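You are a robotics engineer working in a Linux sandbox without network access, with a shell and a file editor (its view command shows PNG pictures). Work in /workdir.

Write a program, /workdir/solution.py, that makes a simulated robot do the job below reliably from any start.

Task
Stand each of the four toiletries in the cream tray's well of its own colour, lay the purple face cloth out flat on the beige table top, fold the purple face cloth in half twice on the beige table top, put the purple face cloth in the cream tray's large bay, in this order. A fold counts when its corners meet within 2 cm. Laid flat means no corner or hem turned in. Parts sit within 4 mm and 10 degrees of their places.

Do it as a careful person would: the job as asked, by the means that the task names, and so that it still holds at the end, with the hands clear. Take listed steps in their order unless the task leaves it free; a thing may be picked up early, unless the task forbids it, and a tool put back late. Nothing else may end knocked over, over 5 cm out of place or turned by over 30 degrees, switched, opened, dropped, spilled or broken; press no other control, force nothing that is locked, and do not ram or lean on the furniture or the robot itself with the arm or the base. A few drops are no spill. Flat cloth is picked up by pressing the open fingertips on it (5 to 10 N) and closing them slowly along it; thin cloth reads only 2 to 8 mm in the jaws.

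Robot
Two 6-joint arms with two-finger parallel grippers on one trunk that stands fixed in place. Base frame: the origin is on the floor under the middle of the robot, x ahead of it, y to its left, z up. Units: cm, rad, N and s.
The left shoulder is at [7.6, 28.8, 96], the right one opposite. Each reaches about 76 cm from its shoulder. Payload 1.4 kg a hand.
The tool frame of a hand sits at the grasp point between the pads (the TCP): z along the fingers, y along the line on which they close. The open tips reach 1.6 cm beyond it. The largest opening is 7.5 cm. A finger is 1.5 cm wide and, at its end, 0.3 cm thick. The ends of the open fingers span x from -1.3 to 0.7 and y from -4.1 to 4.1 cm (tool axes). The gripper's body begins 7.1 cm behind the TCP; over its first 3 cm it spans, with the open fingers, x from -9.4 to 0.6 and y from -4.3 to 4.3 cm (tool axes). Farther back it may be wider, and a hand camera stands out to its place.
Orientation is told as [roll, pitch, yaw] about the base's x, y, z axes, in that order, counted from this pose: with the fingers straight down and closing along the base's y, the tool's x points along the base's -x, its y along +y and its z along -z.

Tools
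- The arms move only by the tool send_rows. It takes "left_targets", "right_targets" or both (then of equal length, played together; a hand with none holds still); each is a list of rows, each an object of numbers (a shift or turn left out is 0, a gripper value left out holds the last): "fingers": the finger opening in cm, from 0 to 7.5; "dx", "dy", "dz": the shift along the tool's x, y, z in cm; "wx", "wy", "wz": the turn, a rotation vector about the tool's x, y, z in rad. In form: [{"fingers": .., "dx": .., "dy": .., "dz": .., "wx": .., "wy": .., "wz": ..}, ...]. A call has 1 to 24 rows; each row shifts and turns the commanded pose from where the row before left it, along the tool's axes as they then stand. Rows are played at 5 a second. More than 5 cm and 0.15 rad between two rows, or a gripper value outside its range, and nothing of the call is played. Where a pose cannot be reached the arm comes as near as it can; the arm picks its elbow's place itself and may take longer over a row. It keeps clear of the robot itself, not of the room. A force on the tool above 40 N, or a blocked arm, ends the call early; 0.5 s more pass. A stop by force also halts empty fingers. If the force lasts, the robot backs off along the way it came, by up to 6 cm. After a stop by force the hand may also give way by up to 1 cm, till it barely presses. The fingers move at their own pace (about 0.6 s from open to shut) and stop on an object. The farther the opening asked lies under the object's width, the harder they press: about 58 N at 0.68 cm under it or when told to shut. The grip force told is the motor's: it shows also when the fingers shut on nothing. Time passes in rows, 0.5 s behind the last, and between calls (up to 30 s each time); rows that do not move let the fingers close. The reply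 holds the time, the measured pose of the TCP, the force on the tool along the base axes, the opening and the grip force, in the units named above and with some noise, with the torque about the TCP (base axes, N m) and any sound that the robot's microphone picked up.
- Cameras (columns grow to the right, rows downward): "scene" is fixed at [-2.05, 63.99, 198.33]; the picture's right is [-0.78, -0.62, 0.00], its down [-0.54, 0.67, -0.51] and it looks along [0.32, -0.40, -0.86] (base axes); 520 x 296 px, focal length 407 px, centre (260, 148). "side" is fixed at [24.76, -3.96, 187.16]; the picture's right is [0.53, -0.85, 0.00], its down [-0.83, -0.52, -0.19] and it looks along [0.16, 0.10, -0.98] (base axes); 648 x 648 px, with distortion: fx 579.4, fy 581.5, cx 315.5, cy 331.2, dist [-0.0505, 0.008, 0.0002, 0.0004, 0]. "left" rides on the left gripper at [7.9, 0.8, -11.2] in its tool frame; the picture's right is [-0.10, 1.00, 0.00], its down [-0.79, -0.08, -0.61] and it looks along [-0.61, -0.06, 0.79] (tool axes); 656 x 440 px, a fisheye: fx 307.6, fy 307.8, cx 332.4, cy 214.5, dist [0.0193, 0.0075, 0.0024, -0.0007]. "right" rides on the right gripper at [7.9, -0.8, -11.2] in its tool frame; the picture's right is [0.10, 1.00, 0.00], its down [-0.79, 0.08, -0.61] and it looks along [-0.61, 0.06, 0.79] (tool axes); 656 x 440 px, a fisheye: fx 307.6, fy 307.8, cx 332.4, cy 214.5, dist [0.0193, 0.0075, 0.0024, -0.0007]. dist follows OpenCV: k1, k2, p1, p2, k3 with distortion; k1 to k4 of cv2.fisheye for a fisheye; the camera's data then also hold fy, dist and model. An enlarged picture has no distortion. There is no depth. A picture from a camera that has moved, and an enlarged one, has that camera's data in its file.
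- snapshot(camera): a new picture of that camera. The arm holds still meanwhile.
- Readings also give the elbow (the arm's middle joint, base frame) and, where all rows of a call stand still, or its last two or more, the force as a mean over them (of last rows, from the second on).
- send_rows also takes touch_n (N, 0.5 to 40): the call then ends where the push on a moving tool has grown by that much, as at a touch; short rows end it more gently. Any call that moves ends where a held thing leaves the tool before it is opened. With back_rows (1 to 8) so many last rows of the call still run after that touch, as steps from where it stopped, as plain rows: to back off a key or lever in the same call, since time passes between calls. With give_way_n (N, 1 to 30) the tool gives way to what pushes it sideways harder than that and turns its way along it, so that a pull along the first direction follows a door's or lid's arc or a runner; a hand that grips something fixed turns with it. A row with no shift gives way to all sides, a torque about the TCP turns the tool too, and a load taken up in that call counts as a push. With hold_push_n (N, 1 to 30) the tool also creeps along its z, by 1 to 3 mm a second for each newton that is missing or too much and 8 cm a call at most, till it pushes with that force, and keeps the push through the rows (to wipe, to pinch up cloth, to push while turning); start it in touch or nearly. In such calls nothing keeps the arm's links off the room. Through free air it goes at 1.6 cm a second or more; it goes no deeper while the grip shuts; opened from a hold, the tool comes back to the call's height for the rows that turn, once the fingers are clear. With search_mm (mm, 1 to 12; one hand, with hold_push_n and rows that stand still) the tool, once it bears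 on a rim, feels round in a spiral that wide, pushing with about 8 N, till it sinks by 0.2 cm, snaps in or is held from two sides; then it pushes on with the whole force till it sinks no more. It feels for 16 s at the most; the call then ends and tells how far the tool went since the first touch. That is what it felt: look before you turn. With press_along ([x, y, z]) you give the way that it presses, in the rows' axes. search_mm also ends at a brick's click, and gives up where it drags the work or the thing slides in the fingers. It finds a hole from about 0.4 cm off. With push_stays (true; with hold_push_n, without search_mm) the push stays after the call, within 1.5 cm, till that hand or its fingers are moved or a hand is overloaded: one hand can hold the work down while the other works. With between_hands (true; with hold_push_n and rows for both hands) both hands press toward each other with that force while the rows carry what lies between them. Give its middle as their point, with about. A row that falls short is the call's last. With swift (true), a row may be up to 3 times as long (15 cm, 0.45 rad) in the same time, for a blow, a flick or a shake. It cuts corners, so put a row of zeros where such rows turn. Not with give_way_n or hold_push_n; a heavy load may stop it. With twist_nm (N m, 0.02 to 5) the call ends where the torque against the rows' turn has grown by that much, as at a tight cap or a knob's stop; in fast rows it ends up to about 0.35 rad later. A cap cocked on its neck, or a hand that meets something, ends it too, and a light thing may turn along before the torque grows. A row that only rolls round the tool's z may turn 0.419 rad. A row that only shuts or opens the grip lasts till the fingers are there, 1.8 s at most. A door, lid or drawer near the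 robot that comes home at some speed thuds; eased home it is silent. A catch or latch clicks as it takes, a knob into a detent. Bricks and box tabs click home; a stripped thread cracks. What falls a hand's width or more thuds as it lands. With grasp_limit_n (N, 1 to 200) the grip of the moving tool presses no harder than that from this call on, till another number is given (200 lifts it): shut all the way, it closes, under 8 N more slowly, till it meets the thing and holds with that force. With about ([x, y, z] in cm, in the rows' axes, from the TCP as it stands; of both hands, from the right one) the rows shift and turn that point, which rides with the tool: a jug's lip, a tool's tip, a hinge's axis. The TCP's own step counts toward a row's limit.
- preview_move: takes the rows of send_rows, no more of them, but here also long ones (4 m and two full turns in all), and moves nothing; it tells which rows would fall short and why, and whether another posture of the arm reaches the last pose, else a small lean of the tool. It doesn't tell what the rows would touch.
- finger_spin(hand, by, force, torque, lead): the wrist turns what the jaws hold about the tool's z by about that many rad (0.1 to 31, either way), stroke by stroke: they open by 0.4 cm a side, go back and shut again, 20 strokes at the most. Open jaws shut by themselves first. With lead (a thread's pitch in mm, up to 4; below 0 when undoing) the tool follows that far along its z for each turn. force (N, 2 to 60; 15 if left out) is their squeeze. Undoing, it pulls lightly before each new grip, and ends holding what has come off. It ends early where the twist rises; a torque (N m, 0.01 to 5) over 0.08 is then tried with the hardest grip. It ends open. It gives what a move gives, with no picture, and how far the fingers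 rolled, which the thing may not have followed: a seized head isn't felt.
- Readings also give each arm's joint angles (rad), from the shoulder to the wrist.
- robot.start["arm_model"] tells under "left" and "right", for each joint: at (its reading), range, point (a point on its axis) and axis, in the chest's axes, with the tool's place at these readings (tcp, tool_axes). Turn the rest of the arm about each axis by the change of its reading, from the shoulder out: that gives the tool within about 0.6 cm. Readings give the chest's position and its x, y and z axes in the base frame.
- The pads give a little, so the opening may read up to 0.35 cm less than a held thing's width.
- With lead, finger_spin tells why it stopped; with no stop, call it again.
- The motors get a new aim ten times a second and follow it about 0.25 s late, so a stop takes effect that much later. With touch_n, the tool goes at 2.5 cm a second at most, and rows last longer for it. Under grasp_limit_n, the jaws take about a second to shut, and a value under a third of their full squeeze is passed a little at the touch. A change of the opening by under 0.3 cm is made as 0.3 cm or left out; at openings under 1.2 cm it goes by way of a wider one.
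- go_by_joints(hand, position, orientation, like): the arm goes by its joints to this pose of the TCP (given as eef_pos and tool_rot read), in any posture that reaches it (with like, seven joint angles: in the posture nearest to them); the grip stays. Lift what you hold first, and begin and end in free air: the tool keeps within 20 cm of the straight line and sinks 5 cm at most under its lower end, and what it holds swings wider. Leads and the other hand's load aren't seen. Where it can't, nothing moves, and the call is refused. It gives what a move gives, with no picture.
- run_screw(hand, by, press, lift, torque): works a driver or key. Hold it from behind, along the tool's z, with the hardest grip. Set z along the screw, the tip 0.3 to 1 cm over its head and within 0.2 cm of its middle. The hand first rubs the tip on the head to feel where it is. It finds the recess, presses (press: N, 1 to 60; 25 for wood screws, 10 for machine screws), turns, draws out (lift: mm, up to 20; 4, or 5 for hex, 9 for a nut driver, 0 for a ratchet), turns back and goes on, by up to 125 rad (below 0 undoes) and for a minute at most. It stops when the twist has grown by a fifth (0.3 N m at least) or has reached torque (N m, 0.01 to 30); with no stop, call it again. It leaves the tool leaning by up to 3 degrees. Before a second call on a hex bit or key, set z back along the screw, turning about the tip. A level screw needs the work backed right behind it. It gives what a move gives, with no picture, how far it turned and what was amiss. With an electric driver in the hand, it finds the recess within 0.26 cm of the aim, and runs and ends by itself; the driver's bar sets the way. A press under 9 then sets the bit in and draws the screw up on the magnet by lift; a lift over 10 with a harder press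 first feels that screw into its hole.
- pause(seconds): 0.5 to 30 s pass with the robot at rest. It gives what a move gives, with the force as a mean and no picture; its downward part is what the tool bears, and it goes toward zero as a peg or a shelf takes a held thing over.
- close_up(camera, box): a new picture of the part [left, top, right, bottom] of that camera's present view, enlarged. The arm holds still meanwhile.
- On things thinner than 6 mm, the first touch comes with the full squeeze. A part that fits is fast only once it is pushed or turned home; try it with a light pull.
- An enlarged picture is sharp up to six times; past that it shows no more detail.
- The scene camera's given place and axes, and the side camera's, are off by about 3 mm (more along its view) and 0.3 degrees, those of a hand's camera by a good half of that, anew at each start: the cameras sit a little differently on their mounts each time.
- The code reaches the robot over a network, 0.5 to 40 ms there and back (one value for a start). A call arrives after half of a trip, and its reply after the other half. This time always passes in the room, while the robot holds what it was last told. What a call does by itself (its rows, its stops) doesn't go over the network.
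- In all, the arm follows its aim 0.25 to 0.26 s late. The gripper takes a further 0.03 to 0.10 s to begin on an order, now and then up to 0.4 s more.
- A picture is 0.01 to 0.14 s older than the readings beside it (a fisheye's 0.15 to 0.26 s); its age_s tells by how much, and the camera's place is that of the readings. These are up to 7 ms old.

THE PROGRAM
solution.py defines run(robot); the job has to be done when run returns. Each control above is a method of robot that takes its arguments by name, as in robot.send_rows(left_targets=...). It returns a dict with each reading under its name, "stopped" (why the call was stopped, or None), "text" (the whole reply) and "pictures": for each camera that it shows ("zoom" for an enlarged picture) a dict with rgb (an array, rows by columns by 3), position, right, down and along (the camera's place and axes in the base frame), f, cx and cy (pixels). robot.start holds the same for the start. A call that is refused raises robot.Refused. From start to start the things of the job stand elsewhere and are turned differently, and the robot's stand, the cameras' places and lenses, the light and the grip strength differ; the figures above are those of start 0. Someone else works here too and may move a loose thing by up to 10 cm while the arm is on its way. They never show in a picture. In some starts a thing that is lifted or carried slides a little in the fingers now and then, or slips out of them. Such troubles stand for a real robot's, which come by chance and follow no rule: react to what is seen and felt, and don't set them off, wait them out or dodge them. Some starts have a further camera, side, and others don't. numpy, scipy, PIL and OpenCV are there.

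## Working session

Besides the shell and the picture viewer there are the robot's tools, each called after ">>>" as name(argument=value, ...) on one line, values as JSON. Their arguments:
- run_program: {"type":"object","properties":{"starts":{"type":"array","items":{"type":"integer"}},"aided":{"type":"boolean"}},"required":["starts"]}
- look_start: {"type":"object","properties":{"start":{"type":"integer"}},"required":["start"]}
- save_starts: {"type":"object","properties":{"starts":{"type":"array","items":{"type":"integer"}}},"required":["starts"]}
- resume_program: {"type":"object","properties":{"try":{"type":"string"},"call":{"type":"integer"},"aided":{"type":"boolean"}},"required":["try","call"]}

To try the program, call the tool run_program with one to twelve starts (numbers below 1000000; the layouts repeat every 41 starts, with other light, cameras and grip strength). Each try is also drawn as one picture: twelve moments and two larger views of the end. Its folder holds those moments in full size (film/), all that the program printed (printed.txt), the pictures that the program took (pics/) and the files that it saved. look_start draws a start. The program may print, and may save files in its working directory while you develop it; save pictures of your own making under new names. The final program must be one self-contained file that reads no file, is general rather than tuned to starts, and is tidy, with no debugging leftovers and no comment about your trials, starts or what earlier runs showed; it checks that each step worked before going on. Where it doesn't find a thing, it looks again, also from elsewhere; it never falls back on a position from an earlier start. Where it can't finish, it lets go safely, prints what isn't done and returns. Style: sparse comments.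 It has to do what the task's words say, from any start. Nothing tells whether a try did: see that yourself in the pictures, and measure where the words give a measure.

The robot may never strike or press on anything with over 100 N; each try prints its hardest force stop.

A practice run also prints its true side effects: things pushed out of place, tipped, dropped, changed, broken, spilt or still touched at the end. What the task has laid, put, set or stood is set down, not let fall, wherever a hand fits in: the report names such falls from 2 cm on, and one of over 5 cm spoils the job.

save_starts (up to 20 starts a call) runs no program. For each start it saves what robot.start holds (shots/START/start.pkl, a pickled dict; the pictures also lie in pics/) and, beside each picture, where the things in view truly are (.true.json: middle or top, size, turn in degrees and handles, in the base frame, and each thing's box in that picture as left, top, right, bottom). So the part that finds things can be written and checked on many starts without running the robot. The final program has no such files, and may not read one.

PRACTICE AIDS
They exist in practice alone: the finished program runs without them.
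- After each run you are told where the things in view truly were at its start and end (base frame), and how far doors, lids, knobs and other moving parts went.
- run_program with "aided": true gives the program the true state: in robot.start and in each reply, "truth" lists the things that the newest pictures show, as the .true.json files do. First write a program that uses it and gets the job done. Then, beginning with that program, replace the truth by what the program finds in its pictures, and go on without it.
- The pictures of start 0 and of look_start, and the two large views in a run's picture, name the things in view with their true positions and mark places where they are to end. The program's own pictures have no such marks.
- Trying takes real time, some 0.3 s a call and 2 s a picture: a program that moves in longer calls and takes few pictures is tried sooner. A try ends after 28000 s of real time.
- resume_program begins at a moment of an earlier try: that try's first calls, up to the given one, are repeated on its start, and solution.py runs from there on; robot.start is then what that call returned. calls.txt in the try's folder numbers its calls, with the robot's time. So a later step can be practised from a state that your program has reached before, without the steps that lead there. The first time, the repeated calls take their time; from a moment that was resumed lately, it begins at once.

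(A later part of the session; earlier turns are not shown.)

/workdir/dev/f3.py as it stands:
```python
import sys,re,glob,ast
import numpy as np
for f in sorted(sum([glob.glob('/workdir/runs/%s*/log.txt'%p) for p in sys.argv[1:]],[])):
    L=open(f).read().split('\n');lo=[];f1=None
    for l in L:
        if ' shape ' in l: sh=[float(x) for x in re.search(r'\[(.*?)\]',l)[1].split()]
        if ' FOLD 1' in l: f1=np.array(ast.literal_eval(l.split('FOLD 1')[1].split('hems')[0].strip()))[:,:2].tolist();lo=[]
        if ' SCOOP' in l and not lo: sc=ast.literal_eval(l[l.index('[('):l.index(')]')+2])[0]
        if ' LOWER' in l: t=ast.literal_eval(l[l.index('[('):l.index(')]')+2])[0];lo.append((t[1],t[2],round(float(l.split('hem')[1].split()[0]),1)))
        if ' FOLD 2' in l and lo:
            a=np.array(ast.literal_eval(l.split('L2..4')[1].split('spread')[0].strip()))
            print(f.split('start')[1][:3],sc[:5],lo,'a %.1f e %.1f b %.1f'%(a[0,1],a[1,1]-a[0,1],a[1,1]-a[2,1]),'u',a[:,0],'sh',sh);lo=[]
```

```bash
cd /workdir; for r in $(ls runs | grep ^070); do echo "== $r"; grep -hE "STACK| LIFT|TROUBLE" runs/$r/log.txt | sed -e 's/L1 \[[^]]*\] L2..4//' | cut -c1-170; done; python3 dev/f3.py 070
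```

```text
== 070_start211
 39.9 TROUBLE 23 the cloth has left the fingers 
== 070_start215
109.8 TROUBLE 60 the fingers catch no cloth 
279.2 STACK d 7.2 area 0.29  [[-1.8, 0.3, 74.7], [-0.9, 1.1, 75.6], [-1.5, -2.0, 76.1]] spread 3.2
293.4  LIFT left 0 75.11 [-3.0, 1.0, 8.0] 75.07 0.79 view 49 [[-5.6, 6.0, -10.8], [-5.5, 4.4, -0.5], [-6.0, 6.6, -1.3], [-7.4, 6.1, -10.6]]
303.6 STACK v 5.5 area 0.26  [[-1.8, 0.2, 74.7], [0.1, 0.3, 75.5], [-0.3, -2.3, 75.9]] spread 2.9
317.9  LIFT left 0 75.35 [-1.0, 1.0, 9.0] 75.51 0.92 view 53 [[-6.0, 5.7, -10.9], [-6.4, 2.2, -1.1], [-5.3, 3.9, -4.5], [-7.8, 5.7, -10.6]]
337.5 STACK None 0 area 0.27  [[-1.8, 0.0, 74.9], [0.8, -1.8, 75.6], [-0.2, -3.7, 77.3]] spread 4.0
== 070_start216
264.8 STACK v 5.5 area 0.28  [[-0.1, 0.7, 75.3], [0.5, 0.5, 76.0], [-0.1, -1.1, 77.3]] spread 1.8
278.7  LIFT right 0 75.11 [-2.0, -1.0, 9.0] 74.99 0.7 view 48 [[-7.1, -6.4, -10.5], [-7.1, -7.0, -9.6], [-6.5, -0.7, -5.2], [-7.0, -2.9, -2.4]]
293.4 STACK d 5.5 area 0.26  [[-0.1, 0.6, 75.2], [1.4, -3.5, 75.5], [1.0, -2.4, 76.4]] spread 4.4
307.0  LIFT right 0 75.54 [-3.0, -3.0, 9.0] 75.35 0.82 view 52 [[-6.1, -5.4, -11.0], [-6.1, -6.1, -10.1], [-2.6, -3.6, -3.4], [-3.9, -4.9, 0.2]]
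316.4 STACK None 0 area 0.27  [[0.0, 0.7, 75.3], [4.4, -1.5, 75.4], [2.7, -0.2, 76.0]] spread 4.9
== 070_start217
== 070_start233
128.8 TROUBLE 71 the cloth has left the fingers 
304.4 STACK v 5.5 area 0.29  [[1.1, 1.6, 74.9], [0.5, 1.0, 75.4], [0.1, 0.8, 75.9]] spread 1.9
317.6  LIFT right 0 75.16 [-1.0, -1.0, 6.0] 75.2 1.33 view 51 [[-6.9, 2.9, -4.8], [-7.7, 1.4, -5.1], [-7.5, 3.7, 0.1], [-7.1, 3.6, -2.2]]
327.6 STACK None 0 area 0.23  [[1.0, 4.4, 74.3], [0.6, 5.3, 76.1], [-0.4, 4.2, 76.4]] spread 5.3
== 070_start234
229.0 STACK v 7.2 area 0.27  [[0.2, 1.5, 74.9], [0.3, 0.3, 75.9], [0.1, 0.3, 76.5]] spread 1.5
245.6  LIFT left 0 75.18 [-0.0, 1.0, 6.0] 75.22 1.32 view 44 [[-7.0, -1.6, -5.7], [-6.7, -0.2, -5.6], [-7.1, -3.4, -2.0], [-6.9, -3.0, -3.4]]
286.4 STACK u 7.2 area 0.23  [[-0.4, 0.6, 74.3], [-0.6, 4.9, 75.0], [-1.0, 5.0, 76.4]] spread 5.1
304.1  LIFT left 0 75.56 [-2.0, 2.0, 8.0] 75.59 1.57 view 48 [[-4.4, -3.3, -5.8], [-3.8, -2.0, -5.2], [-4.6, -6.6, -2.1], [-3.5, -6.8, -3.2]]
316.7 STACK None 0 area 0.24  [[-0.8, 1.0, 74.3], [-0.2, 5.8, 74.8], [-0.7, 5.5, 76.2]] spread 5.8
== 070_start236
262.1 STACK v 7.2 area 0.28  [[0.9, 2.0, 74.6], [0.8, 1.1, 75.3], [-1.0, 0.6, 75.4]] spread 2.4
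276.9  LIFT left 0 75.17 [-3.0, 2.0, 5.0] 75.17 1.24 view 51 [[-7.5, -3.9, 0.4], [-6.9, -2.1, -3.0], [-6.6, -3.0, -3.8], [-6.6, -2.6, -1.9]]
286.4 STACK u 7.2 area 0.26  [[0.5, 2.0, 74.5], [0.3, 1.0, 75.2], [-1.0, 0.2, 75.4]] spread 2.3
301.7  LIFT right 0 75.48 [-1.0, -1.0, 7.0] 75.41 1.43 view 55 [[-4.2, -4.4, -5.3], [-2.8, -2.9, -7.8], [-2.1, -5.8, -5.8], [-2.7, -5.1, -4.8]]
311.6 STACK d 7.2 area 0.25  [[1.7, 2.4, 74.5], [1.1, 1.5, 75.1], [-0.3, 0.7, 75.3]] spread 2.9
325.9  LIFT left 0 75.53 [-3.0, 3.0, 6.0] 75.36 1.16 view 59 [[-6.8, -4.9, -0.6], [-2.5, -2.9, -8.1], [-5.9, -5.9, -2.4], [-5.2, -5.6, -1.2]]
350.0 STACK None 0 area 0.27  [[0.4, 2.3, 74.3], [0.4, 2.0, 74.9], [-1.2, 1.0, 75.2]] spread 2.3
== 070_start238
173.3 TROUBLE 101 the cloth has left the fingers 
203.5 TROUBLE 117 the cloth has left the fingers 
282.5 STACK u 5.5 area 0.29  [[0.6, 2.0, 74.6], [0.7, 1.2, 75.5], [1.6, 1.3, 76.3]] spread 2.1
297.0  LIFT right 0 75.22 [0.0, 0.0, 5.0] 75.25 0.99 view 49 [[-1.9, -6.5, -5.1], [-1.1, -6.9, -6.6], [-10.3, 1.7, -10.8], [-2.5, -6.3, -3.2]]
306.4 STACK v 7.2 area 0.29  [[9.8, 7.8, 74.3], [8.4, 7.4, 74.3], [4.6, 6.9, 75.5]] spread 12.5
320.5  LIFT left 0 75.51 [-1.0, 0.0, 5.0] 75.66 1.92 view 53 [[1.0, -3.0, -3.4], [1.7, -3.3, -5.1], [-7.5, -3.1, -2.6], [-3.2, -3.9, -3.0]]
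344.1 STACK None 0 area 0.27  [[9.9, 3.7, 74.6], [9.1, 3.0, 74.6], [4.7, 3.4, 75.1]] spread 10.6
== 070_start240
214.8 STACK d 5.5 area 0.27  [[-0.9, 1.9, 74.3], [0.4, -12.4, 75.4], [-2.9, -0.4, 75.0]] spread 14.4
233.1  LIFT left 0 75.42 [-2.0, 3.0, 7.0] 75.27 0.73 view 40 [[-5.7, -6.4, -2.5], [-4.6, -3.9, -10.6], [-5.7, -5.9, -10.6], [0.4, 2.5, -8.1]]
251.5 STACK u 5.5 area 0.27  [[-1.2, 2.0, 74.3], [4.5, -7.1, 75.4], [-3.2, 0.0, 74.6]] spread 10.7
266.6  LIFT right 0 75.35 [4.0, 3.0, 6.0] 75.46 1.09 view 44 [[-3.5, -5.4, -5.9], [-5.3, 0.5, -11.1], [-6.6, -1.9, -11.1], [0.3, 4.9, -5.7]]
281.2 STACK v 7.2 area 0.24  [[-1.1, 2.4, 74.3], [6.7, -4.8, 75.4], [0.7, 4.9, 74.3]] spread 11.4
295.5  LIFT right 0 75.38 [-5.0, -3.0, 7.0] 75.49 1.74 view 48 [[-7.2, -4.6, -2.6], [-5.6, -2.3, -3.1], [-6.3, -3.6, -3.4], [-1.2, 0.7, -1.1]]
304.7 STACK u 7.2 area 0.22  [[-1.7, 2.0, 74.3], [4.8, -4.0, 76.3], [-3.8, 2.3, 74.3]] spread 10.7
319.4  LIFT right 0 75.87 [0.0, 0.0, 8.0] 75.96 1.3 view 52 [[-4.0, -5.8, -7.0], [-3.6, -0.7, -10.9], [-4.4, -3.4, -10.9], [3.0, 2.5, -3.1]]
329.7 STACK None 0 area 0.27  [[-1.1, 2.5, 74.3], [7.1, -1.7, 75.3], [-1.9, 4.0, 74.3]] spread 10.7
== 070_start241
218.8 STACK u 7.2 area 0.28  [[-3.8, 3.8, 74.3], [-3.6, 2.6, 76.4], [-3.7, 2.3, 77.5]] spread 5.4
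233.6  LIFT left 0 75.6 [0.0, 1.0, 6.0] 75.79 1.47 view 41 [[-4.9, 4.8, -2.2], [-3.5, 5.7, -3.7], [-1.3, 7.2, -4.8], [1.0, 4.5, -6.2]]
243.3 STACK d 7.2 area 0.23  [[-6.1, 3.5, 74.3], [-6.9, 2.0, 75.2], [-7.0, 1.8, 75.9]] spread 7.2
268.2  LIFT left 0 75.78 [1.0, 1.0, 7.0] 75.77 1.79 view 45 [[-6.8, 3.9, 0.9], [-6.8, 4.2, 0.2], [-6.3, 6.4, -1.0], [-2.3, 3.9, -3.9]]
277.7 STACK v 5.5 area 0.23  [[-4.4, 3.2, 74.3], [-5.0, 1.8, 75.7], [-5.0, 1.5, 76.7]] spread 5.4
291.3  LIFT left 0 75.81 [0.0, 1.0, 7.0] 75.76 1.44 view 49 [[-6.8, 4.7, 2.4], [-7.5, 4.7, 1.0], [-7.8, 5.3, -2.0], [-7.9, 3.8, -2.9]]
300.7 STACK d 5.5 area 0.22  [[0.5, 2.3, 74.3], [1.0, 1.4, 75.8], [1.1, 1.4, 76.7]] spread 2.4
314.4  LIFT left 0 76.07 [3.0, -2.0, 8.0] 75.76 1.12 view 53 [[-5.9, 4.7, 1.5], [-6.2, 5.0, 0.0], [-6.4, 5.7, -2.7], [-6.7, 3.5, -4.6]]
333.6 STACK None 0 area 0.22  [[0.1, 3.6, 74.3], [1.5, 4.0, 74.9], [1.7, 4.3, 75.8]] spread 4.6
```

```bash
cd /workdir && ls && wc -l src/*.py && cat mk.sh && cat src/l_job.py src/m_run.py
```

```text
__pycache__
dev
mk.sh
old
pics
runs
shots
solution.py
src
start0
view
   166 src/a_geo.py
   146 src/b_view.py
   383 src/c_world.py
   143 src/d_find.py
   190 src/e_arm.py
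   175 src/f_bot.py
   340 src/g_toiletries.py
   111 src/h_outline.py
   306 src/i_hands.py
   137 src/j_cloth.py
   174 src/k_fold.py
   221 src/l_job.py
    28 src/m_run.py
   230 src/x_trace.py
    24 src/y_bottles.py
    56 src/y_cloth.py
    39 src/y_flat.py
   124 src/y_fold.py
    14 src/y_full.py
    14 src/y_lab.py
  3021 total
#!/bin/bash
cd /workdir; cat src/[a-w]_*.py src/x_trace.py "$@" > solution.py; python3 -m py_compile solution.py && wc -l solution.py


class RedTray:
    """Slides the emptied red tray out of the cloth's way, and back."""

    def __init__(self, hands):
        self.hands, self.bot, self.world = hands, hands.bot, hands.world
        self.home, self.slides = None, 0

    def make_room(self, outline):
        """Slides the tray toward the table's edge or along it, if the cloth's place gains by that; tells whether it did."""
        world = self.world
        if 'red' not in world.known or self.slides > 5:
            return False
        pose = world.pose('red')
        self.home = pose if self.home is None else self.home
        score, square = best_place(self.bot, pose)[0], pose[2] - wrap(pose[2], np.pi / 2)
        limit = min(world.pose('table')[1] - TABLE_SIZE[1] / 2 + 4.8, pose[1])
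        goals = [[pose[0], y, square] for y in np.linspace(pose[1], limit, 6)[1:]] + [[x, pose[1], square] for x in (64, 67)]
        gains = [(best_place(self.bot, goal)[0] - score - 0.015 * norm(goal - pose), goal) for goal in np.array(goals)
                 if all(box_distance(within(at, outline.ring), RED_HALF).min() > 0 for at in np.linspace(pose, goal, 8)[1:]) and self.grips(goal)]
        gain, goal = max(gains, key=lambda g: g[0], default=(0, None))
        if gain > 0.45:
            self.slides += 1
            self.slide(goal)
        return gain > 0.45

    def put_back(self):
        """True once the tray is seen where it stood."""
        if self.home is None:
            return True
        self.bot.watch({self.bot.right: self.world.pose('red')[:2]})
        pose = self.world.pose('red')
        if norm(pose[:2] - self.home[:2]) < 2.0 and abs(wrap(pose[2] - self.home[2], np.pi / 2)) < 0.2:
            return True
        self.slide(self.home)
        return False

    def grips(self, goal):
        """(cost, place on the rim, tool axes) for each grip that can slide the tray to `goal`."""
        world, options = self.world, []
        for outward in circle(4):
            rim = outward * (RED_HALF - 0.25)
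            spots = [(placed(at, rim), at[:2] - placed(at, outward)) for at in (world.pose('red'), goal)]
            if min(world.on_table(xy) for xy, _ in spots) > 3:
                options += [(cost + 0.5 * spots[0][1][1], rim, R) for cost, R in self.hands.edge_axes(self.bot.right, spots, 3.0, ignore=['red'])]
        return options

    def slide(self, goal):
        bot, hands, world, arm = self.bot, self.hands, self.world, self.bot.right
        pose = world.pose('red')
        goal = np.r_[goal[:2], pose[2] + wrap(goal[2] - pose[2], np.pi / 2)]
        _, rim, R = min(self.grips(goal), key=lambda option: option[0], default=[None] * 3)
        if rim is None:
            raise Trouble('the red tray cannot be gripped')
        view = hands.hover({arm: (placed(pose, rim), R)})[arm]
        seen = world.pose('red')
        if norm(seen[:2] - pose[:2]) > 2 or abs(seen[2] - pose[2]) > 0.2:
            raise Trouble('the red tray has moved')
        xy = placed(seen, rim)
        bot.play({arm: [by_tip(lifted(xy, z), R) for z in (77.5, 75.5, 74.5)]}, step=2.0, fingers=3.0, rest=1)
        bot.grip([arm], 0.0)
        trace('rim', bot, arm.opening, arm.tip, xy, view.confirms)
        if not 0.1 < arm.opening < 1.2:
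            raise Trouble('the fingers missed the red tray')
        grip, z = within(seen, arm.tip), arm.tip[2] + 0.15
        way = [by_tip(lifted(placed(at, grip), z), turn((at[2] - seen[2]) * UP) @ R) for at in np.linspace(seen, goal, 6)[1:]]
        bot.play({arm: way}, step=1.5, rest=2)
        world.put('red', goal)
        hands.release([arm])
        bot.look(arm)


class Cloth:
    """Takes the cloth from flat over the two folds into the bay, and starts over where a look shows a step has failed."""

    def __init__(self, bot, centre):
        self.bot, self.world, self.hands = bot, bot.world, ClothHands(bot)
        self.flattener, self.folder, self.tray = Flattener(self.hands), Folder(self.hands), RedTray(self.hands)
        self.centre = centre
        self.folds, self.side, self.open_corners = 0, 0, np.zeros((0, 2))
        self.stowed, self.busy, self.nudges, self.rejected = False, False, 0, 0

    def look(self):
        z = FLOOR_Z + 1.5 if self.stowed else TABLE_Z + 0.3
        outline = None if self.centre is None else self.hands.observe(self.centre, z)
        views = self.bot.scan()
        while outline is None:
            view = next(views, None)
            if view is None:
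                raise Hopeless('the cloth is not found')
            glimpse = Outline([view], view.origin, 60)
            if glimpse.found:
                outline = self.hands.observe(glimpse.centre, z)
        self.centre = outline.centre
        return outline

    @staticmethod
    def folds_shown(outline):
        """How often the cloth is folded in half, if its outline is a clean rectangle of such a size; else None."""
        corners, gaps = outline.box()
        lengths = np.sort(norm(corners - np.roll(corners, 1, 0)))
        whole, half = np.abs(lengths - CLOTH_SIDE) < 1.5, np.abs(lengths - CLOTH_SIDE / 2 - 0.9) < 2.2
        trace('shape', None, lengths, gaps, outline.area / CLOTH_SIDE ** 2)
        if whole.all() and gaps.max() < 0.9 and outline.area > 0.95 * CLOTH_SIDE ** 2:
            return 0
        if half[:2].all() and np.abs(lengths[2:] - CLOTH_SIDE - 0.8).max() < 2.2 and gaps.max() < 2.0:
            return 1
        return 2 if half.all() and gaps.max() < 2.4 else None

    def even(self, outline):
        """Whether the once folded cloth is as wide as when its hems meet, and as long as with the wanted shift of its layers."""
        corners = outline.box()[0]
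        lengths = np.sort(norm(corners - np.roll(corners, 1, 0)))
        self.rejected += 1
        leeway = 0.05 * self.rejected
        trace('even', self.bot, lengths[:2].mean(), lengths[2:].mean() - 29.9, leeway)
        return abs(lengths[:2].mean() - 14.9) < 0.3 + leeway and abs(lengths[2:].mean() - 31.2) < 0.4 + leeway

    def in_bay(self, outline):
        local = within(self.world.pose('kit'), outline.centre) - [BAY_X, 0]
        return abs(local[0]) < 5 and abs(local[1]) < 10

    def inspect(self, outline):
        corners = outline.box()[0]
        spots = []
        for xy in self.open_corners:
            k = norm(corners - xy).argmin()
            spots.append((corners[k], unit(unit(corners[k] - corners[k - 1]) + unit(corners[k] - corners[k - 3]))))
        try:
            self.hands.peek(spots)
        except Trouble:
            pass
        return True

    def settle_in_bay(self, outline):
        """True if the stack is clear of the bay's walls; else slides it toward the middle."""
        kit = self.world.pose('kit')
        local = within(kit, outline.ring) - [BAY_X, 0]
        low, high = np.percentile(local, [3, 97], axis=0)
        over = np.maximum(high, -low) - BAY_HALF
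        trace('bay', None, low, high)
        if over.max() < 0.3 or self.nudges == 3:
            return self.inspect(outline)
        self.nudges += 1
        self.hands.slide(outline.centre, placed(kit, -np.clip((low + high) / 2, -3, 3) * (over > -1)) - kit[:2], FLOOR_Z + 2.4)
        return False

    def fold_once(self, outline, place):
        plan = self.folder.first_fold_plan(outline, place)
        if plan:
            end, self.side = plan[2:]
            self.folds, self.open_corners = 1, placed(end, np.array([[-14, 14.7], [-14, -14.7]]))
            self.folder.first_fold(*plan)
            self.centre = placed(end, [-7, 0])
        return plan

    def fold_twice(self, outline):
        corners = outline.box()[0]
        plans = self.folder.second_fold_plans(corners, self.side) or self.folder.second_fold_plans(corners, 1 - self.side)
        if plans:
            end = plans[0][4]
            self.folder.second_fold(plans[0])
            self.folds, self.open_corners, self.centre = 2, end[:1], (outline.centre + end.mean(0)) / 2
        return plans

    def stow(self, outline):
        plans = self.folder.stow_plans(outline.box()[0], self.open_corners[0])
        if plans:
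            self.folder.stow(plans[0])
            _, _, edge, inward, _, end, body, _ = plans[0]
            self.open_corners = placed(np.r_[end - 6.5 * body, bearing(body)], within(np.r_[edge, bearing(inward)], self.open_corners))
            self.stowed, self.centre = True, placed(self.world.pose('kit'), [BAY_X, 0])
        return plans

    def step(self):
        """Does the next thing; True once the cloth lies folded in the bay."""
        self.hands.setbacks += self.busy
        self.busy = True
        self.hands.let_go()
        if self.hands.setbacks % 3 == 2:
            self.bot.park(*self.bot.arms)
        done = self.advance(self.look())
        self.busy, self.hands.setbacks = False, 0
        return done

    def advance(self, outline):
        shown = self.folds_shown(outline)
        self.folds *= outline.area < 0.75 * CLOTH_SIDE ** 2
        trace('stage', self.bot, self.folds, shown, self.side)
        self.stowed = self.in_bay(outline)
        if self.stowed and self.folds == 2:
            return self.settle_in_bay(outline)
        if not self.folds and self.tray.make_room(outline):
            return False
        place = best_place(self.bot, self.world.pose('red') if 'red' in self.world.known else None)[1]
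        if shown == 0 and self.fold_once(outline, place):
            return False
        if shown == 1 and self.folds and self.even(outline) and self.fold_twice(outline):
            return False
        if shown == 2 and self.folds == 2 and self.inspect(outline) and self.stow(outline):
            return False
        if self.folds:
            self.flattener.begin(self.open_corners)
        layered, self.folds = shown or self.folds * (outline.area < 0.62 * CLOTH_SIDE ** 2 / max(self.folds, 1)), 0
        self.centre = self.flattener.advance(outline, place, layered)
        return False


def persist(step, tries):
    """Repeats a step till it gets through and reports nothing left to do."""
    for _ in range(tries):
        try:
            if step() is not False:
                return True
        except (Trouble, ValueError, IndexError, np.linalg.LinAlgError) as trouble:
            trace('trouble', None, trouble)
        except Hopeless as reason:
            print(reason)
            break
    return False


CLOTH_STEPS = 36


def run(robot):
    bot = Bot(robot)
    toiletries = Toiletries(bot)
    persist(toiletries.survey, 3)
    stood = persist(toiletries.step, 40)
    persist(toiletries.free_hands, 6)
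    trace('bottles', bot)

    bot.world.berth = 0.5
    cloth = Cloth(bot, np.median(toiletries.cloth, 0) if len(toiletries.cloth) else None)
    if not persist(cloth.step, CLOTH_STEPS):
        print('Not done: the cloth does not lie folded twice in the bay.')
    persist(cloth.hands.let_go, 3)
    if not persist(cloth.tray.put_back, 5):
        print('Not done: the red tray is not back in its place.')
    persist(cloth.hands.let_go, 3)

    bot.world.berth = 0.0
    if not (stood and persist(toiletries.step, 12)):
        persist(toiletries.free_hands, 6)
        print('Not done: not seen standing in its well:', ', '.join(sorted(set(TOILETRIES) - bot.world.filled)) or 'unchecked')
    for arm in bot.arms:
        persist(lambda: bot.park(arm), 2)
```

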